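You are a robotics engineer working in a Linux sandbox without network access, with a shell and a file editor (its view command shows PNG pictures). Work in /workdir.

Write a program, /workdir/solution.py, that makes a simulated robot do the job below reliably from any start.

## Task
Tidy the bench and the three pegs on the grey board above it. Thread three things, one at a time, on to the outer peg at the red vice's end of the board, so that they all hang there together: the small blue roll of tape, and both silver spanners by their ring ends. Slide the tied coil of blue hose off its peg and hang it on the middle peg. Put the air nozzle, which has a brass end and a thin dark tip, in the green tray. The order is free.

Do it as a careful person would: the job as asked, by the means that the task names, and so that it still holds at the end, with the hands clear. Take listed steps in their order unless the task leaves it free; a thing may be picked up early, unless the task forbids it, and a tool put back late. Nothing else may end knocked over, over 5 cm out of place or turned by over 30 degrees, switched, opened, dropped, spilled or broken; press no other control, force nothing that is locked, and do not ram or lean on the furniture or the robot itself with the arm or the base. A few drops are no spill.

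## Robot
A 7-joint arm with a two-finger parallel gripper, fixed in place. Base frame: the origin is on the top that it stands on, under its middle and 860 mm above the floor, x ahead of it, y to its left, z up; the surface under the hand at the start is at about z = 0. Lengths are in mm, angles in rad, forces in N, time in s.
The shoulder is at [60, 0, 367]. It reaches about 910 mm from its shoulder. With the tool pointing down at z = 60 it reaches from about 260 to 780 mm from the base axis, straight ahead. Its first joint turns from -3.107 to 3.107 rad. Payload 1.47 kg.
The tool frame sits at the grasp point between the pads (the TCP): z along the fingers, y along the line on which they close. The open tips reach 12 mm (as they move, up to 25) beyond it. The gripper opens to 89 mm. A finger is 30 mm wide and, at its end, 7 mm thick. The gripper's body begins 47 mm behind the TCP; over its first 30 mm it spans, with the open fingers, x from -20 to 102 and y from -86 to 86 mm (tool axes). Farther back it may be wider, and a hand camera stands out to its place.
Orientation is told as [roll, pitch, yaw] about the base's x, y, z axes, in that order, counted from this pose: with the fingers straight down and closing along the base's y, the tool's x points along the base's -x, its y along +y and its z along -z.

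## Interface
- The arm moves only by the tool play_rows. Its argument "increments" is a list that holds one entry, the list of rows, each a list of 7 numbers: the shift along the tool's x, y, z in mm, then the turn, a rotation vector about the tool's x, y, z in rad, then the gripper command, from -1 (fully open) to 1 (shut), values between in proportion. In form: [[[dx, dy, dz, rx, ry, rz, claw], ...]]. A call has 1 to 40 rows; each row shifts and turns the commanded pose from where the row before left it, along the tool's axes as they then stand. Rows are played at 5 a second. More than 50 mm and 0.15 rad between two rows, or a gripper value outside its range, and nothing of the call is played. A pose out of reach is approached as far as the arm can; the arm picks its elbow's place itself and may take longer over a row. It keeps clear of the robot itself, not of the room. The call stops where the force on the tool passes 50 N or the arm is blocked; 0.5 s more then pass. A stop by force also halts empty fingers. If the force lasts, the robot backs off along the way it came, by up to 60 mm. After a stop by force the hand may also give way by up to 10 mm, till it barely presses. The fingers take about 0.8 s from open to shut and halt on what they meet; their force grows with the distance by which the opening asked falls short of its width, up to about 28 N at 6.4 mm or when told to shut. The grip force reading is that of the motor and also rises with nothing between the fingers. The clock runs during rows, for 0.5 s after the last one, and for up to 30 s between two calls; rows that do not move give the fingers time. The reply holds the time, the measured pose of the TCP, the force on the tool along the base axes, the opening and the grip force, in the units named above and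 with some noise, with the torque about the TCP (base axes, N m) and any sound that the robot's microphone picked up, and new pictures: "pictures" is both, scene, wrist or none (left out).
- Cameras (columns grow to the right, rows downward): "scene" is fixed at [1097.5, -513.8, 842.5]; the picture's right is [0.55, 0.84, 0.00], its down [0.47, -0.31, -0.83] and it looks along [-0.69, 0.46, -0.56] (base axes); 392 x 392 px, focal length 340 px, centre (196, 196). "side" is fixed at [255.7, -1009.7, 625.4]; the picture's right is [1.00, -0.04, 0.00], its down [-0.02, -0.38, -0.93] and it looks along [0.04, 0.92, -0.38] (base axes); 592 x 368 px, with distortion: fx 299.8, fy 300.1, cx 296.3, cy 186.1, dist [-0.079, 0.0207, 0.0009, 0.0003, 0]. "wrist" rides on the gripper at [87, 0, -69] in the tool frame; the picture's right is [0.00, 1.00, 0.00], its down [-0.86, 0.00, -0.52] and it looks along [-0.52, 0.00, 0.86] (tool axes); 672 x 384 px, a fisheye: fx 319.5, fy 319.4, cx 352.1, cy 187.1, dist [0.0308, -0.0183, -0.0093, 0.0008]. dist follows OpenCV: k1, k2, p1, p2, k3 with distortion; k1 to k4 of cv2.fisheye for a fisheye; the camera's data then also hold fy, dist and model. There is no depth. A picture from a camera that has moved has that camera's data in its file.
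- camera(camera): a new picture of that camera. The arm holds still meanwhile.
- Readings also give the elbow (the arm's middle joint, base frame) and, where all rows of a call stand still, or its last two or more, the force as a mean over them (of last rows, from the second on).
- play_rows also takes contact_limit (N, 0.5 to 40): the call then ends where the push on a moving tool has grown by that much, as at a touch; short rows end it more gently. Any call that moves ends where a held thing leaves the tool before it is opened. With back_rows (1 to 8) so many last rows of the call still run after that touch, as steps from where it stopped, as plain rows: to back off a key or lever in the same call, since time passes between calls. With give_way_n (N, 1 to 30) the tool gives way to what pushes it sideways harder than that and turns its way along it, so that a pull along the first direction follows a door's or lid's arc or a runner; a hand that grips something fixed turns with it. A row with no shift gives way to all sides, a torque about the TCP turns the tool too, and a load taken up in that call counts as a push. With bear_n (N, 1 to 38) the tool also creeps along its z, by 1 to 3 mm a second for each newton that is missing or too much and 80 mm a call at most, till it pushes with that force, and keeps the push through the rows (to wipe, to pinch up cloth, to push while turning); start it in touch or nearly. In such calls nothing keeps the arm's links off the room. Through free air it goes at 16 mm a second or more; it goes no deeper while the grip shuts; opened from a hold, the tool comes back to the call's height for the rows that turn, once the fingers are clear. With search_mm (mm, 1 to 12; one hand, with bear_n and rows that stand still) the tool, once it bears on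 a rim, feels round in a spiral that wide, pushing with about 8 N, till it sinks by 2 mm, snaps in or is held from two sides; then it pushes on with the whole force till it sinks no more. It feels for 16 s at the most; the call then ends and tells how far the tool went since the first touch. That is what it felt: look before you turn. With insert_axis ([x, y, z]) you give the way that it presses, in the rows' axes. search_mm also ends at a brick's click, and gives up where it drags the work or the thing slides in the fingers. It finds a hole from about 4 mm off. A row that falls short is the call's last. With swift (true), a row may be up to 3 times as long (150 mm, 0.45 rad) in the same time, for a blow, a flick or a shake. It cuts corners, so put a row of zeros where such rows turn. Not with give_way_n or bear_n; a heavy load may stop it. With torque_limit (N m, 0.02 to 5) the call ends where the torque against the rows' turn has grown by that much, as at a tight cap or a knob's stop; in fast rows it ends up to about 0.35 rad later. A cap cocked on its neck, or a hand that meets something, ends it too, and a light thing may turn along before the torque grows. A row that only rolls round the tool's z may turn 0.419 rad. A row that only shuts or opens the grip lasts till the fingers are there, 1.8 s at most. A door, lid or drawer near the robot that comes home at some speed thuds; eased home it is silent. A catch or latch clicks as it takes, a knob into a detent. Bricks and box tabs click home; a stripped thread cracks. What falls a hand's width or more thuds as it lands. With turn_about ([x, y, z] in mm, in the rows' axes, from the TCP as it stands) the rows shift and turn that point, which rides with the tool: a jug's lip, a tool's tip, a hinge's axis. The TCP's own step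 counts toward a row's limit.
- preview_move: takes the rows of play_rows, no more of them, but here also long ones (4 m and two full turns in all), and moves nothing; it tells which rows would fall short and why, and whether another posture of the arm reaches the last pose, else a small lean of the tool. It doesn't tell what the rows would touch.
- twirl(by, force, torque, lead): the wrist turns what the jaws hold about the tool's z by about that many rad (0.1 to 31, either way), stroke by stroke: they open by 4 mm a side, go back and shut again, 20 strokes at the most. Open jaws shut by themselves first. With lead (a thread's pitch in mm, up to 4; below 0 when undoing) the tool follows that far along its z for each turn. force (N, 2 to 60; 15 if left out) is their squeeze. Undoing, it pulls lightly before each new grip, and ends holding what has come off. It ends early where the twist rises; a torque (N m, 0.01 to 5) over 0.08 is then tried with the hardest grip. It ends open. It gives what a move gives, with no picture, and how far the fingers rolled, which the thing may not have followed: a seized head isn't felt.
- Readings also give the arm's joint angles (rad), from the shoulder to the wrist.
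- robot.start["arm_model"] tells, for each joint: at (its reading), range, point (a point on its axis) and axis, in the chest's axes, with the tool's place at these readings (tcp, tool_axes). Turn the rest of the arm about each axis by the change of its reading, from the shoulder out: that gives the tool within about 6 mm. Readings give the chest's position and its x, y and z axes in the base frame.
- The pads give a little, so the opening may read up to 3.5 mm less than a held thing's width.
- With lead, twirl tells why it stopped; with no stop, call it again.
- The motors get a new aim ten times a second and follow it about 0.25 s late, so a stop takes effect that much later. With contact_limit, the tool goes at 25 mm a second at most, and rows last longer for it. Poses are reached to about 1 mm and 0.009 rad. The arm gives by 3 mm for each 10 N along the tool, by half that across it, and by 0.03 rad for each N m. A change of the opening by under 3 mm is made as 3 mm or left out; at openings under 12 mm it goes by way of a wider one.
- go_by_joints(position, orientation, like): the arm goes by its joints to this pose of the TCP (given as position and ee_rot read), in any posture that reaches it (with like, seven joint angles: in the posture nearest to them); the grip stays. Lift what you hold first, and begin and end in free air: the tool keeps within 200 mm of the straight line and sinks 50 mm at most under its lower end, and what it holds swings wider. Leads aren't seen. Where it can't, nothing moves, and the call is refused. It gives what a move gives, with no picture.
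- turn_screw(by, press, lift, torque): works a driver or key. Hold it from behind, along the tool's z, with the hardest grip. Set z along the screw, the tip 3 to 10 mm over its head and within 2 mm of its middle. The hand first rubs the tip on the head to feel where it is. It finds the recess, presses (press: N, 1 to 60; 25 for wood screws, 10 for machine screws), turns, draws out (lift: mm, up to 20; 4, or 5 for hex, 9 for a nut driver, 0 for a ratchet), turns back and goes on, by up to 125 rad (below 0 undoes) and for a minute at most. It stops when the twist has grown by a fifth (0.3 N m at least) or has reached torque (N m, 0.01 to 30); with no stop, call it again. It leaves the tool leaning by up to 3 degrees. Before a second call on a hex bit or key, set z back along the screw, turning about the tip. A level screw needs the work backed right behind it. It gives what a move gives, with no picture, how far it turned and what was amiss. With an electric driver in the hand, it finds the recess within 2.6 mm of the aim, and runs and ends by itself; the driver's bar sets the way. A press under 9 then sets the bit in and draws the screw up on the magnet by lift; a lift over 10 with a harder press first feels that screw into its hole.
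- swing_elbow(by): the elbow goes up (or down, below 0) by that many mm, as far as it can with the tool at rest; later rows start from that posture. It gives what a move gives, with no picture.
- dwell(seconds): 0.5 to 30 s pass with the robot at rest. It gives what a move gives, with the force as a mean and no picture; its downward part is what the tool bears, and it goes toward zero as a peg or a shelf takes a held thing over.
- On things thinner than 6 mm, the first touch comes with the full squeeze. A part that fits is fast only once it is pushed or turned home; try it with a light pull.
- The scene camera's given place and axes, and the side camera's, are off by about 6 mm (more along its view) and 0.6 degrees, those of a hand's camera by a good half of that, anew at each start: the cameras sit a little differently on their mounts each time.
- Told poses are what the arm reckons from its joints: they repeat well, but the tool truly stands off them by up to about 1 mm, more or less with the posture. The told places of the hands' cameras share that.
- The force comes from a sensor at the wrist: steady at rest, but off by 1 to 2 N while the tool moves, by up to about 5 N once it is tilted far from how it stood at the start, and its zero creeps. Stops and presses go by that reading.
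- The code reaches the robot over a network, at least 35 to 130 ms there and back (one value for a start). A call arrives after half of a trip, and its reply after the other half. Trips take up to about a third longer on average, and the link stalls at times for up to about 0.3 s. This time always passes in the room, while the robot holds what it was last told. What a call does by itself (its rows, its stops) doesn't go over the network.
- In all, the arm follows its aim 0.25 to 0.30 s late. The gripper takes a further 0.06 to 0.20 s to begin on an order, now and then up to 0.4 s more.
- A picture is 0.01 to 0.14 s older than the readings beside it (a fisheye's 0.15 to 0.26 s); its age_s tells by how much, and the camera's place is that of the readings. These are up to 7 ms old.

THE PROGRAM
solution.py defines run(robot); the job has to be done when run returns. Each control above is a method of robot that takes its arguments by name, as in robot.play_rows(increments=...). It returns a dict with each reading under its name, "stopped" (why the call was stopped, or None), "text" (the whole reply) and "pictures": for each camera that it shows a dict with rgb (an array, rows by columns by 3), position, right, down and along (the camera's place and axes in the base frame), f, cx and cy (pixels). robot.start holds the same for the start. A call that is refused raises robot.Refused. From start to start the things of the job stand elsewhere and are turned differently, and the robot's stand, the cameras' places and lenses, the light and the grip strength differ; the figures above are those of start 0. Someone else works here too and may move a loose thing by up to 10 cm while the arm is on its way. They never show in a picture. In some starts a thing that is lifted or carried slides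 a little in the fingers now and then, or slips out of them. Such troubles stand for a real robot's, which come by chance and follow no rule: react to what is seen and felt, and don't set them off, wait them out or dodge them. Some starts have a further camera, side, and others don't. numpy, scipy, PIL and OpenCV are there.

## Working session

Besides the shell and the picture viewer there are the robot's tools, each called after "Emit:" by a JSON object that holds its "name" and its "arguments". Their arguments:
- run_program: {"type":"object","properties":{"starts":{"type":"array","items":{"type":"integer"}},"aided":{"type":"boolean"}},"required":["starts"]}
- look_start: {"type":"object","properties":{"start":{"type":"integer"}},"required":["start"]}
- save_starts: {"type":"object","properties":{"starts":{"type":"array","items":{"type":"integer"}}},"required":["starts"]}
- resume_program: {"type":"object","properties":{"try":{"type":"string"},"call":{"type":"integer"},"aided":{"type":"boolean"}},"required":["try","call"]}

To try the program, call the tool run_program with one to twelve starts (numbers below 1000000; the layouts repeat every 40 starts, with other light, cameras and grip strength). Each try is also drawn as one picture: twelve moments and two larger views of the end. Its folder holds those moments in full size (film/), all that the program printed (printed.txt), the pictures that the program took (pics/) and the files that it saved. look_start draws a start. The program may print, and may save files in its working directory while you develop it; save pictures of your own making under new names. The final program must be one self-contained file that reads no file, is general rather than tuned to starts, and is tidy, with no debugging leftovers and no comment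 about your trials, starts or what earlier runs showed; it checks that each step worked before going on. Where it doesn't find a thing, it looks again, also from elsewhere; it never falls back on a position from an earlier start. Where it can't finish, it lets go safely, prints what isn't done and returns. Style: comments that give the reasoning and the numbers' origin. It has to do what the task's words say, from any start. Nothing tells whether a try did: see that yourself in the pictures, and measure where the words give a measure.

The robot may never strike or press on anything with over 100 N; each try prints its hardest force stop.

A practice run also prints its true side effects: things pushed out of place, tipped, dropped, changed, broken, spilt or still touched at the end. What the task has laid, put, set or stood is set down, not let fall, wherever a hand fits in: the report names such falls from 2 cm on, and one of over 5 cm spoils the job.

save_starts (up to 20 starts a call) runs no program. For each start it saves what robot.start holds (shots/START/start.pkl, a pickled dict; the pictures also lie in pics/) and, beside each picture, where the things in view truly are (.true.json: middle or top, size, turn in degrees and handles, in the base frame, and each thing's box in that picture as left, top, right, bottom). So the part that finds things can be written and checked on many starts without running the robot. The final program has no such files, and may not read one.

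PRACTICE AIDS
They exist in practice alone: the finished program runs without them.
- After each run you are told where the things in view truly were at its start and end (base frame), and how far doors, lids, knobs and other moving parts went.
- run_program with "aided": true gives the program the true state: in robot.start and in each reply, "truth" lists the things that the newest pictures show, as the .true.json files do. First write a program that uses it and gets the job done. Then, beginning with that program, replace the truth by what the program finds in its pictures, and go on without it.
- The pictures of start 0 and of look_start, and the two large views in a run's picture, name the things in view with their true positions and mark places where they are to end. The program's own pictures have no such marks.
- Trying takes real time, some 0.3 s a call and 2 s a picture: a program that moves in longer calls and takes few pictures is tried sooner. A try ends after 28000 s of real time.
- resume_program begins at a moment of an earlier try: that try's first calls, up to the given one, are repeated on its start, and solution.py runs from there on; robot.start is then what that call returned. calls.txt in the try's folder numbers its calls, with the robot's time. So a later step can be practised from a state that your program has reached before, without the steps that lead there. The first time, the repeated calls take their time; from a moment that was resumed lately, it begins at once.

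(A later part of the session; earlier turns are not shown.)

```bash
cd /workdir; cat src/70_grips.py
```

```text
# ------------------------------------------------------- ways to grip, to put down and to hang

TOOL_DOWN = np.diag([1.0, -1.0, -1.0])  # the tool's axes in the frame of a thing that it grips from above
WIDTHS = {SPANNER: (8, 17), NOZZLE: (8, 16), TAPE: (54, 66)}  # the opening reads so on a good grip
DETOUR = 3.0  # the cost of having to shift a thing before it can be gripped for good


class Way:
    """A straight-line path of the tool, what it costs, and the shape of the hand on it."""

    def __init__(self, cost, path, hand, **notes):
        self.cost, self.path, self.hand = cost, path, hand
        self.poses = path[:1] + through(path, 30, 1.0)
        self.postures, self.crowded = [], 0
        vars(self).update(notes)

    def spheres(self):
        return np.array([placed(pose, self.hand[:, :3]) for pose in self.poses]), self.hand[:, 3]

    def passes(self, pose):
        """Whether the tool comes within 25 mm and 20 degrees of that pose."""
        return any(np.linalg.norm(position - pose[0]) < 25 and np.linalg.norm(turn_between(axes, pose[1])) < 20 * DEG
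                   for position, axes in self.poses)


def crowding(clutter, centres, radii):
    """What it costs to bring spheres that near to the clutter: nothing from 15 mm on, steeply more about touching."""
    gap = clutter(centres, radii).min(initial=15) if clutter else 15
    return float(np.interp(gap, [-100, -5, 5, 15], [25, 8, 1.5, 0]))


def carried(shape, held):
    """The spheres of a thing whose frame in the tool's is held."""
    return np.column_stack([shape.points(held), shape.spheres[:, 3]])


def held_as(shape, along, lean, flipped):
    """The frame, in the tool's, of a thing gripped that far along it by fingertips 1 mm above the bench.

    A lean above zero points the fingers toward the camera's side, and one corner of them comes lowest.
    """
    axes = turn(UP * np.pi * flipped) @ TOOL_DOWN @ turn([0, lean, 0])
    tip = tip_reach(np.mean(WIDTHS[shape]))
    pinch = axes @ [-np.clip(lean / (30 * DEG), -1, 1) * 12, 0, tip]
    lowest = min((axes @ [x, 0, tip])[2] for x in (-15, 15))
    return invert((np.array([along - pinch[0], 0, 1 - lowest]), axes))


def grips(shape):
    """Ways to hold a thing, as (cost, its frame in the tool's, whether it can be hung or laid so)."""
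    # A spanner is hung with its ring on the camera's side, far enough from the fingers to be seen
    # whole. The nozzle's brass end is the better one to see.
    alongs = {SPANNER: (20, 35, 5, -15, -36), NOZZLE: (0, 22, -17), TAPE: (0,)}[shape]
    for (k, along), lean, flipped in itertools.product(enumerate(alongs), (0, 15, -15, 30, -30, 45, 57), (0, 1)):
        if not (flipped and shape is TAPE):
            fit = shape is not SPANNER or (not flipped and along > 0 and lean >= -15)
            yield 0.4 * k + abs(lean) / 20 + 0.7 * flipped, held_as(shape, along, lean * DEG, flipped), fit


def approaches(pose, back, hand, board, tight):
    """Paths down to a pose on the bench, with their costs; back is the way that the fingers leave it."""
    # At the top the camera has to see what lies below, so the fingers lean a little toward its side.
    axes = pose[1] @ turn([0, max(0, 8 * DEG - np.arcsin(pose[1][2, 0])), 0])
    height = TRANSIT_Z + 25 - (hand[:, :3] @ axes[2] - hand[:, 3]).min()

    def above(low):
        return np.array([*low[0][:2], height]), axes

    near = moved(pose, 70 * back)
    yield 0.0, [above(near), near, pose]
    if board and board.gaps(above(near)[0], False) < 160:  # the hand comes in under the pegs
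        yield 0.3, [moved(above(near), -100 * board.into), near, pose]
    if np.linalg.norm(pose[0][:2]) < 330:  # a thing that reaches under the plate is first drawn out
        out = 70 * unit((pose[0] - np.clip(pose[0], PLATE[0], PLATE[1])) * [1, 1, 0] + 1e-3 * pose[0] * [1, 1, 0])
        low = moved(pose, 26 * back)  # so that the fingertips pass over it on the way in
        for cost, wide in ((0.6, 1), (0.9, 2.2)):  # the wider way keeps the hand from the shoulder
            yield cost, [above(moved(near, wide * out)), moved(near, out), moved(low, out), low, pose]
    if tight:  # among tall things it may come in from any side
        for angle, far in itertools.product(range(0, 360, 45), (60, 130)):
            yield 0.4 + far / 200, [above(moved(near, far * heading(angle * DEG))), near, pose]


def ways_to_grip(shape, frame, board, tight):
    """The ways to grip a lying thing.

    The nozzle turns to pads that meet it askew; the flat spanner only to upright ones, as others ride over it.
    """
    skews = np.arange(0, 360, 20) if shape is TAPE else np.array([0, 20, -20])
    for (cost, held, fit), skew in itertools.product(grips(shape), skews * DEG):
        askew, grip = 0 if shape is TAPE else abs(skew), invert(held)
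        if shape is SPANNER and askew and grip[1][2, 2] > -0.999:
            continue
        opening = min(WIDTHS[shape][1] / np.cos(askew) + 30 * np.tan(askew) + (7 if tight else 16), OPEN - 4)
        pinch = np.array([(grip[0] + grip[1][:, 2] * tip_reach(10))[0] * (askew > 0), 0, 0])  # it turns about this
        pose = compose(frame, compose((pinch - turn(UP * skew) @ pinch, turn(UP * skew)), grip))
        hand = np.vstack([hand_spheres(opening), carried(shape, held)])
        for extra, path in approaches(pose, -pose[1][:, 2], hand, board, tight):
            yield Way(cost + extra + askew / (10 * DEG) + DETOUR * (not fit), path, hand,
                      held=held, fit=fit, opening=opening)


def ways_to_rake(shape, frame, board, tight):
    """The ways to set the open fingers down behind a long thing and to draw it, broadside on, along the bench.

    Leaning like a hoe, they reach under the robot's plate and under the board, where no grip has room.
    Of a thing that lies close along something, the shut fingers swing out an end that juts.
    """
    alongs = (0, 0.3, -0.3, 0.7, -0.7) if tight else (0, 0.3, -0.3)
    for side, skew, along, lean in itertools.product((90, -90), (0, 25, -25), alongs, (0, 30, 45, 55, -30)):
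        opening = 50 if abs(along) < 0.5 else 8
        hand = hand_spheres(opening)
        out = frame[1] @ heading((side + skew) * DEG)
        axes = tool_axes(-UP, out if lean < 0 else -out) @ turn([0, lean * DEG, 0])
        corner = axes @ [15 if lean < 0 else -15, 0, tip_reach(opening)]  # the lowest one, which goes first
        behind = 14 + shape.thickness * np.tan(abs(lean) * DEG) + (opening / 2 + 11) * np.tan(abs(skew) * DEG)
        pose = (placed(frame, [along * shape.radius, 0, 0]) - behind * out - corner, axes)
        for extra, path in approaches(pose, -axes[:, 2], hand, board, tight):
            yield Way(DETOUR + 1.5 + extra + abs(skew) / 25 + 3 * abs(along) + abs(lean) / 40,
                      path + [moved(pose, (behind + 70) * out)], hand, held=None, fit=False, opening=opening)


def ways_to_shove(shape, frame, board):
    """The ways to push a long thing along itself with the back of a finger, till an end juts past its neighbour."""
    hand = hand_spheres(8)
    tips = np.array([[x, y, tip_reach(8)] for x in (-15, 15) for y in (-11, 11)])  # the fingertips' corners
    leans = ((0, 0), (20, 0), (-20, 0), (0, 20), (0, -20))
    for end, aside, side, lean in itertools.product((1, -1), (0, 8, -8, 13, -13), (1, -1), leans):
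        axes = tool_axes(-UP, side * frame[1][:, 1]) @ turn(np.radians([*lean, 0]))
        behind = placed(frame, [end * (shape.radius + 12), aside, 0]) - axes @ tips.mean(0) * [1, 1, 0]
        pose = (behind - UP * (tips @ axes[2]).min(), axes)
        for extra, path in approaches(pose, -axes[:, 2], hand, board, False):
            yield Way(DETOUR + 3.5 + extra + abs(aside) / 10 + np.abs(lean).sum() / 40,
                      path + [moved(pose, -end * 80 * frame[1][:, 0])], hand, held=None, fit=False, opening=8)


def ways_to_put(shape, held, frames, board, tight=False):
    """The ways to bring a held thing straight down to one of these (cost, frame)."""
    opening = WIDTHS[shape][1] + 8
    hand = np.vstack([hand_spheres(opening), carried(shape, held)])
    for cost, frame in frames:
        for extra, path in approaches(compose(frame, invert(held)), UP, hand, board, tight):
            yield Way(cost + extra, path, hand, frame=frame, held=held, opening=opening)


def places_in_tray(tray):
    """The nozzle is as long as the tray is wide, so it goes along a diagonal; being round, it may be rolled."""
    for diagonal, aside, roll, pitch in itertools.product((42, 138, 222, 318), (0, 6, -6),
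                                                          (0, 15, -15, 30, -30, 42, -42), (0, 9, -9)):
        axes = tray[1] @ turn(UP * (diagonal + aside) * DEG) @ turn([0, pitch * DEG, 0]) @ turn([roll * DEG, 0, 0])
        middle = tray[0] + UP * (11 + 50 * np.sin(abs(pitch) * DEG))  # the floor is 3 thick, the nozzle's radius 8
        yield abs(aside) / 10 + abs(roll) / 15 + abs(pitch) / 5, (middle - 8 * axes[:, 2], axes)


def gaps_to(shape, frame, centres):
    """Distances to a lying thing; of the tray, only its walls count, which are 3 thick."""
    x, y, z = np.moveaxis((centres - frame[0]) @ frame[1], -1, 0)
    aside = np.abs(shape.outline(x, y) + 1.5) - 1.5 if shape is TRAY else shape.outline(x, y)
    return np.hypot(np.maximum(aside, 0), np.maximum(z - shape.thickness, 0))


def hole_in(shape, held):
    """The frame of a held thing's hole: x points up when it hangs, z back out of the board."""
    return compose(held, (np.array([RING_X if shape is SPANNER else 0, 0, shape.thickness / 2]), np.eye(3)))


def threading(hole, bend, into, depth, roll=0.0):
    """The tool's poses that lead a hole along a peg's axis, from before the board to that far behind the bend.

    The hole is square to the rod, nearly so to the tip, and halfway between at the bend.
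    """
    tip, level = tip_direction(into), tool_axes(-into, UP) @ turn(UP * roll)
    across = np.cross(UP, into)
    # From the first station the camera sees the hole against the plain board above the peg.
    stations = [(bend - 75 * into + 80 * UP, 0), (bend + (TIP_LENGTH + 16) * tip, 30),
                (bend + (TIP_LENGTH - 5) * tip, 30), (bend + 0.5 * UP, 18), (bend + 8 * into, 5),
                (bend + depth * into, 0)]
    return [compose((point, turn(across * pitch * DEG) @ level), invert(hole)) for point, pitch in stations]
```

```bash
cd /workdir; sed -n 1,340p src/80_job.py
```

```text
# ------------------------------------------------------------------------------------ the job

SURE = {SPANNER: 0.55, TAPE: 0.68, NOZZLE: 0.63, TRAY: 0.55}  # look-alikes score about 0.1 less at the most
SURE_OF_RING = 0.62
TO_HANG = {SPANNER: 2, TAPE: 1}


class Worker:
    """Knows the room, plans the arm's ways through it and backs out of those that fail."""

    def __init__(self, robot):
        self.arm = Arm(robot)
        self.eye = Eye(self.arm)
        self.board = None
        self.coil = None       # its centre and the level direction into the board
        self.way = None        # the way that the tool is on, if it has left free air
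        self.blocked = []      # the tool's poses where ways were given up

    def room(self, low=False, near=False):
        """The gaps of spheres to the room: low lets them down to the bench, near between the pegs."""
        def gaps(centres, radii):
            if self.board:
                ahead = self.board.gaps(centres, near)
            elif self.coil:
                ahead = (self.coil[0] - centres) @ self.coil[1] - 90
            else:  # nothing is known yet, so the arm stays about as close as it started
                ahead = 470 - np.linalg.norm(centres[..., :2], axis=-1)
            floor = np.where(radii > 15, 0, -99) if low else TRANSIT_Z  # fingers and loads may touch the bench
            bumps = [np.linalg.norm(centres - bump, axis=-1) - 20 for bump in self.arm.bumps]
            return np.minimum.reduce([ahead, centres[..., 2] - floor, *bumps]) - radii
        return gaps

    def visit(self, pose, near=False):
        """Goes to a pose in free air; False if it cannot be reached."""
        room, self.way = self.room(near=near), None
        return self.arm.travel(self.arm.postures([pose], room), room)

    def choose(self, ways, room, clutter=None, surcharge=lambda way: 0, enough=5):
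        """The best few of the ways that the arm can go, best first; nearness to clutter only costs.

        The surcharge takes long to work out, so only the most promising ways are asked for it.
        """
        queue, bare = [], len(hand_spheres(OPEN))
        for way in ways:
            centres, radii = way.spheres()
            if min(room(centres, radii).min(), clear_of_stand(centres, radii).min()) > 0:
                # Fingers, hand and load count by themselves, or a close neighbour of the thing would hide all else.
                part = np.where(np.arange(len(radii)) < bare, radii > 8, 2)
                fingers, way.crowded, load = (crowding(clutter, centres[:, part == k], radii[part == k])
                                              for k in range(3))
                cost = way.cost + way.crowded + 0.6 * fingers + 0.3 * load + 6 * sum(map(way.passes, self.blocked))
                heapq.heappush(queue, (cost, len(queue), way))
        good = []
        while queue and len(good) < enough:
            cost, number, way = heapq.heappop(queue)
            extra = surcharge(way)
            if extra:
                heapq.heappush(queue, (cost + extra, number, way))
                continue
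            way.postures = self.arm.postures(way.path, room, way.hand, seeds=40)
            if way.postures:
                centres, radii = self.arm.model.spheres(way.postures[0][2], way.hand)
                links = slice(Kinematics.FOREARM.start, Kinematics.HAND)
                crowded = crowding(clutter, centres[:, links], radii[links])
                way.crowded = max(way.crowded, crowded)
                good.append((cost + way.postures[0][0] + crowded, way))
        return [way for _, way in sorted(good, key=lambda g: g[0])]

    def begin(self, ways, room):
        """Goes to the start of the first of these ways that can be come to, and gives that way."""
        self.way = None
        for way in ways:
            if self.arm.travel(self.arm.postures(way.path, room, way.hand, seeds=200) or way.postures, self.room()):
                self.way = way
                return way
        raise Failed("the arm has no way there")

    def let_go(self, opening):
        self.arm.set_opening(opening)
        self.arm.load = NO_LOAD


class BoardWorker(Worker):
    """Finds the board and its pegs, and moves the coil."""

    def find_coil(self):
        self.coil = find_coil(self.eye.look())
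        self.arm.set_opening(8)  # open fingers would stand in the way near the pegs
        axis = self.arm.model.shoulder * [1, 1, 0]
        first = bearing(self.arm.pose[0] - axis)
        for (height, pitch), aside in itertools.product(((680, 20), (560, 0)), (0, 65, -65, 130, -130, 180)):
            azimuth = first + aside * DEG
            place = axis + 270 * heading(azimuth) + height * UP
            if not self.coil and self.visit(camera_pose(place, azimuth, pitch * DEG)):
                self.coil = find_coil(self.eye.look())
        if not self.coil:
            raise Failed("the coil is not to be seen")

    def find_board(self):
        """The coil shows where the board is; the free pegs stand in a row with it."""
        self.find_coil()
        views = []
        for aside, back, up in ((0, 260, 200), (240, 230, 160), (-240, 230, 160), (120, 240, 100), (-120, 240, 100)):
            centre, into = self.coil
            place = centre + aside * np.cross(into, UP) - back * into + up * UP
            if not self.visit(camera_pose(place, bearing(into), 12 * DEG)):
                continue
            views.append(self.eye.look())
            self.coil = refit_coil(views, centre, into, 25)[:2]
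            pegs = pegs_beside([views[0], views[-1]], *self.coil)[:2] if len(views) > 1 else []
            if len(pegs) == 2 and np.linalg.norm(pegs[1] + self.coil[0] - 2 * pegs[0]) < 100:  # evenly spaced
                (middle, outer), into, _, _ = fit_pegs(views, pegs, self.coil[1], self.eye.mount)
                self.board = Board([2 * middle - outer, middle, outer], into)
                return self.measure_peg(2, views)
        raise Failed("the two free pegs are not to be seen")

    def measure_peg(self, index, views=()):
        """Looks at an outer peg from close by and from several sides, which also gives the camera's mount."""
        board, close = self.board, []
        self.arm.set_opening(8)
        # Rolled about its line of sight, the camera shows by how much it sits off its told place.
        for aside, up, roll in ((-40, 20, 0), (-35, 45, 0), (-25, 30, -90), (0, 40, 0), (25, 30, 90), (35, 45, 0),
                                (40, 20, 0), (0, 30, 60), (0, 30, -60), (-20, 25, 0), (20, 25, 0)):
            azimuth = bearing(board.into) + aside * DEG
            sight = heading(azimuth) * np.cos(up * DEG) - UP * np.sin(up * DEG)
            axes = turn(sight * roll * DEG) @ camera_pose(0, azimuth - aside * DEG / 2 * (not roll), (up - 20) * DEG)[1]
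            if len(close) < 7 and self.visit((board.bends[index] - 140 * sight - axes @ CAMERA, axes), near=True):
                close.append(self.eye.look())
        bends, into, mount, misses = fit_pegs([*views, *close], board.bends[[1, index]], board.into, None)
        if sum(miss < 1.5 for miss in misses[1]) < 3:
            raise Failed("the peg could not be measured")
        board.bends[[1, index]], self.eye.mount = bends, mount
        self.board = Board(board.bends, into)

    def look_at_coil(self):
        """Measures the coil from two sides; gives the peg that it hangs on, or None."""
        (centre, _), views, into = self.coil, [], self.board.into
        for aside, back in ((0, 190), (25, 190), (-25, 190), (45, 170), (-45, 170)):
            azimuth = bearing(into) + aside * DEG
            if len(views) < 2 and self.visit(camera_pose(centre - back * heading(azimuth) + 110 * UP, azimuth, 0)):
                views.append(self.eye.look())
        for bend in sorted(self.board.bends, key=lambda bend: np.linalg.norm(bend - centre)):
            guess = bend + into * ROD_LENGTH / 2 - UP * COIL_SAG
            *coil, quality = refit_coil(views, *refit_coil(views, guess, into, 30)[:2])
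            if quality > 0.7 and np.linalg.norm(coil[0] - guess) < ROD_LENGTH / 2 + 8:
                self.coil = tuple(coil)
                return int(np.argmin(np.linalg.norm(self.board.bends - bend, axis=1)))
        return None

    def ways_for_coil(self, hung):
        """Ways that grip the coil, lift it off its peg, and bring it round and down to that centre."""
        (centre, normal), into = self.coil, self.board.into
        # It hangs by the inside of its top turn; 28 mm higher, a peg's tip passes well inside it.
        lift = 28 * UP
        out, before = (c + lift - into * ((c - self.board.bends[1]) @ into + 55) for c in (centre, hung))
        stations = (centre - 110 * into, centre, centre + lift, out, before, hung + lift, hung, hung - 110 * into)
        # The bundle is gripped at a side, where the coil's weight cannot tip it, and just off the ties.
        for at, pitch, yaw in itertools.product((25, -25, 155, 205), (0, 20, -20, 40), (0, 20, -20)):
            radial = np.cross(normal, UP) * np.cos(at * DEG) + UP * np.sin(at * DEG)
            axes = tool_axes(normal, UP - radial * radial[2]) @ turn([yaw * DEG, 0, 0]) @ turn([0, -pitch * DEG, 0])
            path = [(station + COIL_RADIUS * radial - 10 * axes[:, 2], axes) for station in stations]
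            yield Way(abs(pitch) / 20 + abs(yaw) / 10, path, hand_spheres(44), opening=44, before=before)

    def back_off(self):
        """Makes the way out a straight one from the board, which leaves what hangs there alone."""
        depth = (self.arm.pose[0] - self.board.bends[1]) @ self.board.into
        self.way.path = [moved(self.arm.pose, -max(depth + 85, 20) * self.board.into), self.arm.pose]

    def move_coil(self):
        arm, room = self.arm, self.room(near=True)
        peg = self.look_at_coil()
        if peg == 1:
            return
        if peg is None:
            raise Failed("the coil is on no peg")
        hung = self.board.bends[1] + self.board.into * ROD_LENGTH / 2 - UP * COIL_SAG
        arm.set_opening(44)
        way = self.begin(self.choose(self.ways_for_coil(hung), room), room)
        try:
            arm.go(way.path[1:2], step=8, contact_limit=4)
            if not 3 < arm.set_opening(0) < 16:
                raise Failed("the fingers missed the coil")
            arm.go(way.path[2:5], step=6, contact_limit=5)
            self.hang_coil(way)
        except Failed:
            if arm.claw > 0.99 and arm.opening > 3:  # still held, so it goes back to where it hung
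                arm.retrace(way.path[1:7], step=6, contact_limit=8)
            raise
        finally:
            self.let_go(way.opening)
            self.back_off()
        arm.retrace(way.path, step=12)
        self.coil = (hung, self.board.into)
        if self.look_at_coil() != 1:
            raise Failed("the coil is not seen on the middle peg")

    def hang_coil(self, way):
        """From before the middle peg, brings the held coil over its tip and lowers it till it rests."""
        arm, slid = self.arm, np.zeros(3)
        for _ in range(3):
            now, _, quality = refit_coil([self.eye.look()], way.before + slid, self.coil[1], 25)
            slid = now - way.before if quality > 0.4 else slid
            path = [moved(pose, -slid) for pose in (way.path[4], way.path[5], moved(way.path[6], 8 * UP))]
            if not arm.follow(path, step=5, contact_limit=4):
                if arm.touch(-22 * UP, 1.2, 2) and arm.opening > 3:
                    return
            if arm.opening < 3:
                raise Failed("the coil has slipped out of the fingers")
            arm.retrace(way.path[4:5] + path, step=6)
        raise Failed("the coil did not come to rest on the middle peg")


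class BenchWorker(BoardWorker):
    """Finds the things on the bench, takes them up and puts them down."""

    def __init__(self, robot):
        super().__init__(robot)
        self.bench = Bench()
        self.seen = {shape: [] for shape in SURE}  # (score, frame) of what lies there, the next to take first
        self.glimpses = {shape: [] for shape in SURE}  # the like for poor likenesses where the mat was bare before
        self.shape = self.held = None              # what the hand holds, and its frame in the tool's
        self.lost_at = {}                          # where each kind of thing was last known to be
        self.studied = []                          # the places that have been looked at from all round
        self.nozzle_laid = False                   # whether the hand has set it down in the tray

    def forget(self, shape, frame):
        self.seen[shape] = [s for s in self.seen[shape] if not overlap(shape, frame, s[1][0])]

    def scan(self):
        """Looks, notes all that shows on the bench, and forgets what has left bare mat in its place."""
        if not self.shape and self.arm.claw > -1:
            self.arm.set_opening(OPEN)  # which takes the fingers out of the middle of the picture
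        view = self.eye.look()
        self.bench.add(view)
        bare = material(view, "bare") * view.shows()
        for shape in SURE:
            self.seen[shape] = [(score, frame) for score, frame in self.seen[shape]
                                if view.sample(bare, shape.points(frame)).mean() < 0.85]
            for score, frame in find_lying(view, shape):
                rivals = [s for s, f in self.seen[shape] if overlap(shape, frame, f[0])]
                beside = not self.bench.from_edge(frame[0])  # the furniture there has look-alikes of its own
                if score > max([SURE[shape] + 0.1 * beside] + rivals):
                    self.forget(shape, frame)
                    self.seen[shape] = sorted(self.seen[shape] + [(score, frame)], key=lambda s: -s[0])
                elif self.bench.was_bare(shape, frame):
                    self.glimpses[shape].append((score, frame))

    def survey(self, enough, aside=0.0):
        """Looks over the bench, round the robot from the board on, till enough() says so."""
        axis = self.arm.model.shoulder * [1, 1, 0]
        first = bearing(self.board.into if self.board else self.arm.pose[0] - axis)
        sense = np.sign(np.cross(self.board.into, self.board.across)[2]) if self.board else 1
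        for k, turned in enumerate((45, 90, 135, 0, -45, 180, -90, -135)):
            if k >= 3 and enough():
                break
            azimuth = first + sense * (turned * DEG + aside)
            # The camera looks 31 degrees back toward the robot; the fingers lean out to make up for it.
            for radius, pitch in ((400, 80), (620, 60))[::-1 if k % 2 else 1]:
                places = (axis + (radius - nearer) * heading(azimuth) + 490 * UP for nearer in (0, 80, 160))
                if any(self.visit(camera_pose(place, azimuth, pitch * DEG)) for place in places):
                    self.scan()

    def look_round(self, point, enough):
        """Looks down at a place of the bench, from up to three sides, till enough() says so."""
        outward, looks = bearing(point - self.arm.model.shoulder), 0
        for back, aside in ((0, 0), (150, 0), (100, 170), (100, -170), (250, 100), (250, -100), (330, 0), (-150, 0)):
            place = point * [1, 1, 0] + turn(UP * outward) @ [-back, aside, 420]
            pitch = 70 * DEG - np.arctan2(back, 420)
            if any(self.visit(camera_pose(place, outward + yaw * DEG, pitch)) for yaw in (0, 50, -50)):
                self.scan()
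                looks += 1
                if enough() or looks == 3:
                    break

    def locate(self, shape):
        """The frame of a thing of that shape; if none is known, it is looked for.

        One that has fallen may lie over the edge or partly on something, where it is a poor likeness of
        itself. That will do if nothing better turns up and two views show it in the same place.
        """
        self.glimpses[shape] = []
        if not self.seen[shape] and shape in self.lost_at:
            self.look_round(self.lost_at[shape], lambda: self.seen[shape])
        for aside in (0, 22 * DEG):
            if not self.seen[shape]:
                self.survey(lambda: self.seen[shape], aside)
            pairs = itertools.combinations(sorted(self.glimpses[shape], key=lambda s: -s[0]), 2)
            twice = [a for a, b in pairs if np.linalg.norm(a[1][0] - b[1][0]) < 6]
            self.seen[shape] = self.seen[shape] or twice[:1]
        if not self.seen[shape]:
            raise Missing(f"no {shape.name} is to be seen on the bench")
        return self.seen[shape][0][1]

    def spot(self, view, shape, frame):
        """Finds a thing again, which may have been moved by 10 cm; notes and gives its frame now, or None."""
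        self.bench.add(view)
        self.forget(shape, frame)
        self.lost_at[shape] = frame[0]
        found = [(score, now) for score, now in find_lying(view, shape, frame[0], 130)
                 if score > SURE[shape] or np.linalg.norm(now[0] - frame[0]) < 10]  # in its old place, a part will do
        if not found:
            return None
        score, frame = min(found, key=lambda f: np.linalg.norm(f[1][0] - frame[0]))
        self.forget(shape, frame)
        self.seen[shape].insert(0, (score, frame))
        return frame

    def clutter(self, without=None):
        """The gaps of spheres to what stands on the bench, but for the thing that lies in that frame."""
        known = [(shape, frame) for shape, seen in self.seen.items() for _, frame in seen]
        unknown = self.bench.clutter(known)
        return lambda centres, radii: np.minimum.reduce(
            [unknown(centres)] + [gaps_to(*thing, centres) for thing in known if thing[1] is not without]) - radii

    def aim(self, way, shape, frame, allowed, hidden):
        """Looks, and corrects a way to where its thing lies now; gives that frame, or None if it is far off.

        If more than that share of the thing is hidden, the picture cannot tell and the way stays.
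        """
        view = self.eye.look()
        if 1 - in_sight(view, shape.points(frame)).mean() > hidden:
            return frame
        now = self.spot(view, shape, frame)
        if now is None:
            return None
        change = displacement(shape, frame, now)
        if np.linalg.norm(now[0] - frame[0]) > allowed or abs(bearing(change[1][:, 0])) > 8 * DEG:
            return None
        way.path[1:] = [compose(change, pose) for pose in way.path[1:]]
        return now

    def come_to(self, shape, plan):
        """Goes down to just above a thing, on one of the ways that plan(its frame, tight) gives with their room.

        Someone may move the thing meanwhile, so it is looked at from the top of the way and again from close by.
        """
        for _ in range(7):
            frame = self.locate(shape)
            tight = any(np.linalg.norm(place - frame[0]) < 100 for place in self.studied)
```

```bash
cd /workdir; sed -n 340,680p src/80_job.py; cat dev/hook.py dev/v.py dev/rep.py dev/ed.py dev/mk.sh; ls runs 2>/dev/null | tail -5; ls
```

```text
            tight = any(np.linalg.norm(place - frame[0]) < 100 for place in self.studied)
            ways, room = plan(frame, tight)
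            if not tight and (not ways or ways[0].crowded > 1.5 or any(map(ways[0].passes, self.blocked))):
                self.studied.append(frame[0])  # more views cut the clutter down to its true size
                self.look_round(frame[0], lambda: False)
                continue
            way = self.begin(ways, room)
            frame = self.aim(way, shape, frame, 6, hidden=0.4)
            if frame:
                if not self.shape:
                    self.arm.set_opening(way.opening)
                self.arm.go(way.path[1:2], step=10, contact_limit=5)
                if self.aim(way, shape, frame, 9, hidden=0.6):
                    return way
                self.arm.go(way.path[:1], step=15)
                if not self.seen[shape]:
                    self.blocked.append(way.path[-1])
        raise Failed(f"the {shape.name} was never where it had been seen")

    def settle(self, path, sink=0.0):
        """Follows a path down till it touches, which is expected sink below its end; gives how much higher it was."""
        arm = self.arm
        if not (arm.follow(path[:-1] + [moved(path[-1], (9 - sink) * UP)], step=6, contact_limit=4)
                or arm.touch(-30 * UP, 1.5, 2.5)):
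            raise Failed("nothing was felt where the bench should be")
        return arm.pose[0][2] - path[-1][0][2] + sink

    def holds(self):
        return bool(self.shape) and WIDTHS[self.shape][0] < self.arm.opening < WIDTHS[self.shape][1]

    def let_go(self, opening):
        super().let_go(opening)
        self.shape = self.held = None

    def check_grip(self):
        """Looks how the held thing sits in the fingers now; True if the picture showed it."""
        view = self.eye.look()
        if not self.holds():
            raise Failed(f"the {self.shape.name} has slipped out of the fingers")
        if self.shape is SPANNER:
            score, held = fit_ring(view, self.held)
        else:
            score, frame = refine(view, self.shape, compose(view.pose, self.held), 16)
            held = compose(invert(view.pose), frame)
        sure = score > (SURE_OF_RING if self.shape is SPANNER else SURE[self.shape])
        if sure:
            self.held, self.arm.load = held, carried(self.shape, held)
        return sure

    def awkwardness(self, place):
        """The arm is most at ease about 450 mm from its shoulder."""
        return abs(np.linalg.norm((place - self.arm.model.shoulder)[:2]) - 450) / 100

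    def useful_rakes(self, shape, frame, clutter, tight):
        """The ways to rake or shove a long thing that leave it on the bench, with the cost of where they take it."""
        if shape is TAPE:
            return
        inland = self.bench.from_edge(shape.points(frame)).mean()
        shoves = ways_to_shove(shape, frame, self.board) if tight else ()
        for way in itertools.chain(ways_to_rake(shape, frame, self.board, tight), shoves):
            draw = 75 * unit(way.path[-1][0] - way.path[-2][0])
            swept = np.array([shape.points(moved(frame, share * draw)) for share in (0.3, 0.65, 1)])
            way.cost += 2 * (self.awkwardness(frame[0] + draw) - self.awkwardness(frame[0]))
            way.cost += crowding(clutter, swept, shape.spheres[:, 3])
            left = self.bench.from_edge(swept[-1])
            if left.min() > 25 or left.mean() > inland + 30:  # one that juts over the edge need only come further in
                yield way

    def spares_tray(self, shape, way):
        """Whether no wall of the tray is under or between the fingers: it would be dragged or lifted along."""
        trays = [frame for _, frame in self.seen[TRAY] if np.linalg.norm(frame[0] - way.path[-1][0]) < 300]
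        if not trays:
            return True
        hand = np.vstack([hand_spheres(opening) for opening in np.linspace(WIDTHS[shape][0], way.opening, 4)])
        centres = np.array([placed(pose, hand[:, :3]) for pose in through(way.path[1:], 15, 1.0)])
        return all((gaps_to(TRAY, tray, centres) - hand[:, 3]).min() > 0.5 for tray in trays)

    def rake(self, shape, way):
        arm, draw = self.arm, way.path[-1][0] - way.path[-2][0]
        if self.settle(way.path[2:-1]) > 4:
            raise Failed(f"the fingers came down on something behind the {shape.name}")
        arm.follow([moved(arm.pose, 1.5 * UP)])
        if arm.touch(draw, 5, 6):
            self.blocked.append(arm.pose)
        arm.go([moved(arm.pose, 25 * UP - 5 * unit(draw)), *way.path[1::-1]], step=12, contact_limit=8)
        self.way, frame = None, self.seen[shape].pop(0)[1]
        self.look_round(frame[0] + draw, lambda: any(np.linalg.norm(f[0] - frame[0]) < 150 for _, f in self.seen[shape]))

    def grip(self, shape, way):
        arm = self.arm
        # The fingertips move forward as they close; open, they touch the bench that much lower.
        sink = 1 - (tip_reach(np.mean(WIDTHS[shape])) - tip_reach(way.opening)) * way.path[-1][1][2, 2]
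        if self.settle(way.path[2:], sink) > 11:  # it may lie on a rag or in the tray
            raise Failed(f"the fingers came down on something beside the {shape.name}")
        arm.follow([moved(arm.pose, max(sink, 1) * UP)])
        if not WIDTHS[shape][0] < arm.shut() < WIDTHS[shape][1]:
            raise Failed(f"the fingers stand {arm.opening:.0f} mm apart, so they have not got the {shape.name}")
        self.seen[shape].pop(0)
        self.shape, self.held, arm.load = shape, way.held, carried(shape, way.held)
        arm.go(way.path[-2:0:-1], step=8, contact_limit=8)
        self.check_grip()
        arm.go(way.path[:1], step=15)

    def set_down(self, way, leeway):
        """Lowers the held thing and lets it go, unless it meets something more than leeway too early."""
        if self.settle(way.path[2:]) > leeway:
            raise Failed(f"the {self.shape.name} met something before it was down")
        self.seen[self.shape].insert(0, (0.0, way.frame))
        self.let_go(way.opening)
        self.arm.go(way.path[-2::-1], step=15)

    def lay_aside(self):
        """Lays the held thing where there is room to grip it in any way."""
        shape, room = self.shape, self.room(low=True)
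        frames = [(self.awkwardness(place), lying(place, yaw * DEG)) for yaw in range(0, 360, 45)
                  for place in sorted(self.bench.free_places(shape.radius + 15), key=self.awkwardness)[:32:2]]
        way = self.begin(self.choose(ways_to_put(shape, self.held, frames, self.board), room, self.clutter()), room)
        self.arm.go(way.path[1:2], step=10, contact_limit=5)
        self.set_down(way, 35)  # it may have pivoted in the fingers, so that one end hangs low

    def take(self, shape, usable):
        """Takes a thing up in a grip that usable(its frame in the tool's) accepts.

        Where it lies too awkwardly for that, it is first raked into the open, or gripped anyhow and laid there.
        """
        room, verdicts = self.room(low=True), {}

        def surcharge(way):
            if way.fit:
                key = way.held[0].tobytes() + way.held[1].tobytes()
                if key not in verdicts:
                    verdicts[key] = usable(way.held)
                way.fit = verdicts[key]
                return 0 if way.fit else DETOUR
            return 0

        def plan(frame, tight):
            self.arm.set_opening(OPEN)
            clutter = self.clutter(frame)
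            ways = [*ways_to_grip(shape, frame, self.board, tight), *self.useful_rakes(shape, frame, clutter, tight)]
            ways = [way for way in ways if self.spares_tray(shape, way)]
            for way in ways:  # the fingertips have to feel the bench, so they should not come down beyond its edge
                tips = placed(way.path[-2 if way.held is None else -1], [0, 0, tip_reach(way.opening)])
                way.cost += DETOUR * (not self.bench.from_edge(tips))
            return self.choose(ways, room, clutter, surcharge), room

        for _ in range(4):
            way = self.come_to(shape, plan)
            if way.held is None:
                self.rake(shape, way)
                continue
            self.grip(shape, way)
            if way.fit:
                return
            self.lay_aside()
        raise Failed(f"the {shape.name} cannot be gripped as it has to be")

    def ways_into_tray(self, tray, held, tight=False, clutter=None, enough=1):
        def room(centres, radii):
            return np.minimum(self.room(low=True)(centres, radii), gaps_to(TRAY, tray, centres) - radii)

        ways = ways_to_put(NOZZLE, held, places_in_tray(tray), self.board, tight)
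        return self.choose(ways, room, clutter, enough=enough), room

    def nozzle_in_tray(self):
        """Looks whether the nozzle lies in the tray, with both its ends inside the walls."""
        self.seen[NOZZLE] = []
        self.look_round(self.locate(TRAY)[0], lambda: self.seen[NOZZLE])
        tray = invert(self.locate(TRAY))
        ends = [placed(compose(tray, frame), [[-45, 0, 0], [45, 0, 0]]) for _, frame in self.seen[NOZZLE]]
        return any((tray_outline(end[:, 0], end[:, 1]) < 0).all() for end in ends)

    def tidy_nozzle(self):
        """One that has merely fallen into the tray is taken up and set down properly."""
        if self.nozzle_laid and self.nozzle_in_tray():
            return
        self.nozzle_laid, tray = False, self.locate(TRAY)
        self.take(NOZZLE, lambda held: bool(self.ways_into_tray(tray, held)[0]))
        way = self.come_to(TRAY, lambda tray, tight: self.ways_into_tray(tray, self.held, tight, self.clutter(), 5))
        self.check_grip()
        way.path[1:] = [compose(compose(pose, way.held), invert(self.held)) for pose in way.path[1:]]
        self.set_down(way, 12)  # on the tray's rim it would touch 27 mm early
        self.nozzle_laid = True
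        if not self.nozzle_in_tray():
            raise Failed("the nozzle is not seen in the tray")


class Job(BenchWorker):
    """Threads things on to the peg, and sees the whole job through."""

    def __init__(self, robot):
        super().__init__(robot)
        self.peg = None                       # the index of the peg at the vice's end
        self.hung = dict.fromkeys(TO_HANG, 0)
        self.counted = True                   # whether the peg has been looked at since the hand was there

    def choose_peg(self):
        if self.bench.vice[1] is None:
            self.survey(lambda: self.bench.vice[1] is not None, 22 * DEG)
        if self.bench.vice[1] is None:
            raise Missing("the red vice is not to be seen")
        peg = 2 if (self.bench.vice[1] - self.board.bends[1]) @ self.board.across > 0 else 0
        if peg == 0:  # the other one was measured when the board was found
            self.measure_peg(peg)
        self.peg = peg

    def ways_to_hang(self, shape, held, depth, enough=1):
        hand, bend = hand_spheres(WIDTHS[shape][1] + 10), self.board.bends[self.peg]
        ways = [Way(abs(roll) / 10, threading(hole_in(shape, held), bend, self.board.into, depth, roll * DEG), hand,
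                    roll=roll * DEG, opening=WIDTHS[shape][1] + 14)
                for roll in ((0, 12, -12) if shape is SPANNER else (0, 25, -25, 60, -60))]
        return self.choose(ways, self.room(near=True), enough=enough)

    def thread(self, depth):
        """Leads the held thing on to the peg and lowers it till it rests there."""
        arm, shape, bend, into = self.arm, self.shape, self.board.bends[self.peg], self.board.into
        way = self.begin(self.ways_to_hang(shape, self.held, depth, 3), self.room(near=True))
        play = (RING_RADII if shape is SPANNER else TAPE_RADII)[0] - ROD_RADIUS
        self.counted = False
        for _ in range(3):
            if not self.check_grip() and shape is SPANNER:
                raise Failed("the spanner's ring is not to be seen in the hand")
            hole = hole_in(shape, self.held)
            way.path[1:] = threading(hole, bend, into, depth, way.roll)[1:]
            arm.go(way.path[1:2], step=10, contact_limit=4)
            arm.follow(way.path[2:], step=2.5, angle=0.05, contact_limit=3)
            # Well past the bend, it may stop at what hangs there. It is round the rod if it cannot
            # sink by more than its play.
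            if self.holds() and (compose(arm.pose, hole)[0] - bend) @ into > 10:
                if arm.touch(-(play + 6) * UP, 1.0, 2) and self.holds():
                    return
            if not self.holds():
                self.back_off()
                raise Failed(f"the {shape.name} has slipped out of the fingers")
            arm.retrace(way.path, step=4, angle=0.06, contact_limit=12)
        raise Failed(f"the {shape.name} does not go on to the peg")

    def look_at_peg(self):
        """Counts what hangs on the peg; a count other than the expected one has to show twice."""
        bend, into, counts = self.board.bends[self.peg], self.board.into, []
        outer = np.sign(np.cross(into, UP) @ (bend - self.board.bends[1]))
        for aside in (42, -42, 34, -34):
            azimuth = bearing(into) + outer * aside * DEG
            place = bend + 30 * into - 210 * heading(azimuth)
            if any(self.visit(camera_pose(place, azimuth, pitch * DEG)) for pitch in (-8, 0)):
                view = self.eye.look()
                counts.append({SPANNER: spanners_hanging(view, bend, into), TAPE: tape_hanging(view, bend, into)})
                if counts[-1] == self.hung or counts[-1] in counts[:-1]:
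                    self.hung = counts[-1]
                    break
        for shape, wanted in TO_HANG.items():  # what still shows on the bench does not hang
            if self.hung[shape] + len(self.seen[shape]) > wanted:
                places, self.seen[shape] = [frame[0] for _, frame in self.seen[shape]], []
                for place in places:
                    self.look_round(place, lambda: True)
                plain = sum(score > SURE[shape] + 0.1 for score, _ in self.seen[shape])
                self.hung[shape] = min(self.hung[shape], max(wanted - plain, 0))
        self.counted = True

    def hang(self, shape, wanted):
        """Sees to it that so many things of that shape hang on the peg."""
        if self.peg is None:
            self.choose_peg()
        if not self.counted:
            self.look_at_peg()
        if self.hung[shape] >= wanted:
            return
        # Each thing goes 4 mm before the last; the first stays clear of the peg's flange, and the tape
        # goes no deeper than keeps the peg's tip out of the palm.
        back = ROD_LENGTH - 13 - sum(n * (other.thickness + 4) for other, n in self.hung.items())
        depth = min(back - shape.thickness / 2, 34 if shape is TAPE else ROD_LENGTH)
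        self.take(shape, lambda held: bool(self.ways_to_hang(shape, held, depth)))
        self.thread(depth)
        self.let_go(self.way.opening)
        self.hung[shape] += 1
        self.back_off()
        self.arm.retrace(self.way.path, step=10)
        self.look_at_peg()
        if self.hung[shape] < wanted:
            raise Failed(f"the {shape.name} is not seen on the peg")

    def recover(self):
        """After a failed step: backs out into free air, lays down what is held, looks for what has fallen."""
        arm, way = self.arm, self.way
        arm.rest()
        fallen, place = None if self.holds() else self.shape, arm.pose[0]
        if way and not fallen:
            self.blocked.append(arm.pose)
        if not self.holds() and arm.claw > 0.99:
            self.let_go(way.opening if way else OPEN)
        if way:
            arm.retrace(way.path, step=8, contact_limit=15)
            self.way = None
        if self.holds():
            self.lay_aside()
        if fallen:
            known, self.lost_at[fallen] = len(self.seen[fallen]), place
            self.look_round(place, lambda: len(self.seen[fallen]) > known)

    def attempt(self, step, *arguments):
        """Tries a step, again after a failure; gives None, or why it could not be done."""
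        patience = 18
        while patience > 0:
            try:
                if self.way or self.shape:
                    self.recover()
                step(*arguments)
                self.way = None
                return None
            except Missing as failure:
                return str(failure)
            except (Failed, self.arm.robot.Refused) as failure:
                reason = str(failure)
                patience -= 1 if self.shape and not self.holds() else 3  # a slip is only bad luck
        return reason

    def work(self):
        """Does each step, then goes over them again, as each looks first whether it is done and still holds."""
        no_board = self.attempt(self.find_board)
        steps = {"the coil on the middle peg": (self.move_coil,), "the nozzle in the tray": (self.tidy_nozzle,),
                 "a spanner on the peg": (self.hang, SPANNER, 1), "both spanners on the peg": (self.hang, SPANNER, 2),
                 "the tape on the peg": (self.hang, TAPE, 1)}
        for _ in range(2):
            undone = {}
            for goal, (step, *arguments) in steps.items():
                if step == self.tidy_nozzle and not any(self.seen.values()):
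                    self.attempt(self.survey, lambda: len(self.seen[SPANNER]) > 1 and all(self.seen.values()))
                undone[goal] = step != self.tidy_nozzle and no_board or self.attempt(step, *arguments)
            self.counted = self.peg is None
        self.attempt(lambda: None)  # backs out and lays down, should the last step have failed
        for goal, reason in undone.items():
            if reason:
                print(f"Not done: {goal} ({reason})")


def run(robot):
    Job(robot).work()


# ---- DEV HOOKS
import pickle, sys, time, traceback
np.set_printoptions(suppress=True, precision=1, linewidth=200)
_views=[]; _stack=[]; _J=[None]
def _say(*a): print('%6.1f'%(_J[0].arm.reading.get('time',0) if _J[0] else 0),' '*len(_stack),*a,flush=True)
def _short(x):
    if isinstance(x,Shape): return x.name
    if isinstance(x,Way): return 'Way(%.1f cr%.1f end=%s z=%s x%.0f n=%d%s)'%(x.cost,x.crowded,x.path[-1][0],np.round(x.path[-1][1][:,2]*100),bearing(x.path[-1][1][:,0])/DEG,len(x.path),' RAKE' if getattr(x,'held',0) is None else ' unfit' if getattr(x,'fit',1)==False else '')
    if isinstance(x,tuple) and len(x)==2 and isinstance(x[1],np.ndarray) and x[1].shape==(3,3): return '%s/%.0f'%(x[0],bearing(x[1][:,0])/DEG)
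    if isinstance(x,(tuple,list)): return '['+' '.join(_short(y) for y in x[:3])+']'
    if callable(x) or isinstance(x,(View,dict)) or hasattr(x,'__next__'): return ''
    if isinstance(x,float): return '%.2f'%x
    return str(x)
def _wrap(cls,name,args=True,pre=False):
    f=getattr(cls,name) if cls else globals()[name]
    def g(*a,**k):
        s=name+'('+(' '.join(_short(x) for x in a[1 if cls else 0:]) if args else '')+')'
        if pre: _say('>',s)
        _stack.append(name); t=time.process_time()
        try: r=f(*a,**k)
        except Exception as e:
            _stack.pop(); _say('!',s,repr(e)); raise
        _stack.pop(); t=time.process_time()-t
        if not pre or r is not None: _say(s,'=',_short(r),'cpu%.0f'%t if t>3 else '')
        return r
    setattr(cls,name,g) if cls else globals().__setitem__(name,g)
_look=Eye.look
def look(self):
    v=_look(self); _views.append(dict(tag='/'.join(_stack),picture=v.picture,pose=v.pose,opening=v.opening,mount=self.mount,gains=self.gains,held=_J[0].held,truth=self.arm.reading.get('truth'),time=self.arm.reading['time'],board=_J[0].board and (_J[0].board.bends.copy(),_J[0].board.into))); return v
Eye.look=look
_play=Arm.play
def play(self,rows,**o):
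    r=_play(self,rows,**o)
    if r: _say('stop:',r[:70],'F',self.force,'at',self.pose[0])
    return r
Arm.play=play
_swing=Arm.swing
def swing(self,goal):
    a=self.joints
    try: return _swing(self,goal)
    finally:
        if np.abs(self.joints-goal).max()>0.25: _say('SWING from',a.round(2).tolist(),'to',goal.round(2).tolist(),'got',self.joints.round(2).tolist(),self.pose[0])
Arm.swing=swing
_init=Job.__init__
def init(self,robot): _J[0]=self; _init(self,robot)
Job.__init__=init
for n in 'find_board measure_peg move_coil survey take rake tidy_nozzle hang lay_aside recover thread choose_peg'.split():
    if hasattr(Job,n): _wrap(Job,n,pre=True)
for n in 'settle look_at_coil nozzle_in_tray'.split(): _wrap(Job,n)
for n in 'begin'.split(): _wrap(Job,n,False)
for n in 'fit_ring spanners_hanging tape_hanging'.split():
    if n in globals(): _wrap(None,n,False)
_fit=fit_pegs
def fit_pegs(*a):
    r=_fit(*a); _say('pegs',r[0].tolist() and np.round(r[0],1).tolist(),'%.1f'%(bearing(r[1])/DEG),'mount',r[2][:3],np.round(r[2][3:]/DEG,2).tolist(),[np.round(m,1).tolist() for m in r[3]]); return r
_cg=Job.check_grip
def check_grip(self):
    h=self.held; r=_cg(self); _say('grip',self.shape.name,r,'w',self.arm.opening,'moved',self.held[0]-h[0],turn_between(h[1],self.held[1])/DEG); return r
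Job.check_grip=check_grip
_sp=Job.spot
def spot(self,v,shape,frame):
    r=_sp(self,v,shape,frame); _say('spot',shape.name,_short(frame),'->',_short(r),'%.2f'%self.seen[shape][0][0] if r else ''); return r
Job.spot=spot
_lr=Job.look_round
def look_round(self,*a):
    _lr(self,*a); _say('round',a[0],{k.name:['%.2f '%s+_short(f) for s,f in v] for k,v in self.seen.items()})
Job.look_round=look_round
_sv=Job.survey
def survey(self,*a):
    _sv(self,*a); _say('seen',{k.name:['%.2f '%s+_short(f) for s,f in v] for k,v in self.seen.items()},'vice',self.bench.vice)
Job.survey=survey
import builtins,io
_out=io.StringIO()
def print(*a,**k): builtins.print(*a,file=_out)
_run=run
def run(robot):
    try: _run(robot)
    except Exception: print('CRASH',traceback.format_exc()[-900:])
    finally:
        pickle.dump(_views,open('views.pkl','wb')); _say('END views',len(_views),'cpu %.0f'%time.process_time())
        open('log.txt','w').write(_out.getvalue())
        L=_out.getvalue().splitlines()
        builtins.print('\n'.join(l[:170] for l in L if 'CRASH' in l or (' ! ' in l and not any(l[l.index('Fail') if 'Fail' in l else 0:]==m[m.index('Fail') if 'Fail' in m else 0:] and l[:6]==m[:6] for m in L[:L.index(l)])) or 'END' in l or 'ot done' in l)[-900:])
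exec(open('/workdir/dev/common.py').read())
class Lazy:
    def __init__(s,D): s.D=D
    def __len__(s): return len(s.D)
    def __getitem__(s,i):
        if isinstance(i,slice): return Lazy(s.D[i])
        d=s.D[i]; v=View(d['picture'],d['pose'],d['opening'],d['mount'],d['gains']); v.d=d; v.tag=d['tag']; return v
    def at(s,t): return s[min(range(len(s.D)),key=lambda i:abs(s.D[i]['time']-t))]
def views(run):
    D=pickle.load(open(glob.glob(f'/workdir/runs/{run}/views.pkl')[0],'rb'))
    if 'gains' not in D[0]:
        g=white_balance(D[0]['picture'],D[0]['pose'],D[0]['opening'])
        for d in D: d['gains']=g
    return Lazy(D)
def label(im,t):
    im=np.ascontiguousarray(np.clip(im,0,255).astype(np.uint8)); cv2.putText(im,t,(4,16),0,0.55,(255,255,0),1); return im
if __name__=='__main__' and sys.argv[0].endswith('/v.py'):
    V=views(sys.argv[1])
    if len(sys.argv)==2: print(' '.join('%d:%s@%.0f'%(i,v.tag.split('/')[-1],v.d['time']) for i,v in enumerate(V)))
    else: save('/workdir/dev/a.png',[label(V[int(i)].rgb*1.2,i+' '+V[int(i)].tag) for i in sys.argv[4:]],int(sys.argv[2]),float(sys.argv[3]))
import sys,glob,re
for f in sorted(glob.glob('/workdir/runs/%s_*/log.txt'%sys.argv[1])):
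    L=open(f).read().splitlines(); out=[]; last=None
    for l in L:
        if ' ! ' in l:
            k=(l[:6],l[l.index('(',l.index('!')+2):].split(') ',1)[-1])
            if l[:6]!=last: out.append(re.sub(r'\s+',' ',l)[:110])
            last=l[:6]
        elif re.search(r'RAKE\) $|unfit\) $|> lay_aside|Not done|CRASH|grip spanner False|grip tape False|-> None',l): out.append(re.sub(r'\s+',' ',l)[:100])
    print(f.split('/')[-2],L[-1].split()[0],'swings',sum('SWING' in l for l in L)); [print('    ',o) for o in out[:int(sys.argv[2]) if len(sys.argv)>2 else 12]]
def sub(f,a,b,n=1):
    f='/workdir/src/'+f if '/' not in f else f
    s=open(f).read(); assert s.count(a)>=1,(f,a); open(f,'w').write(s.replace(a,b) if n==0 else s.replace(a,b,n))
def cut(f,a,b,new):
    f='/workdir/src/'+f if '/' not in f else f
    s=open(f).read(); i=s.index(a); j=s.index(b,i+1) if b else len(s); open(f,'w').write(s[:i]+new+s[j:])
cd /workdir; if [ "$1" = final ]; then cat src/*.py > solution.py; else cat src/*.py dev/hook.py > solution.py; fi; python3 -m py_compile solution.py && wc -l solution.py
024_start72
024_start75
024_start76
024_start77
024_start78
__pycache__
dev
pics
runs
shots
solution.py
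src
start0
```

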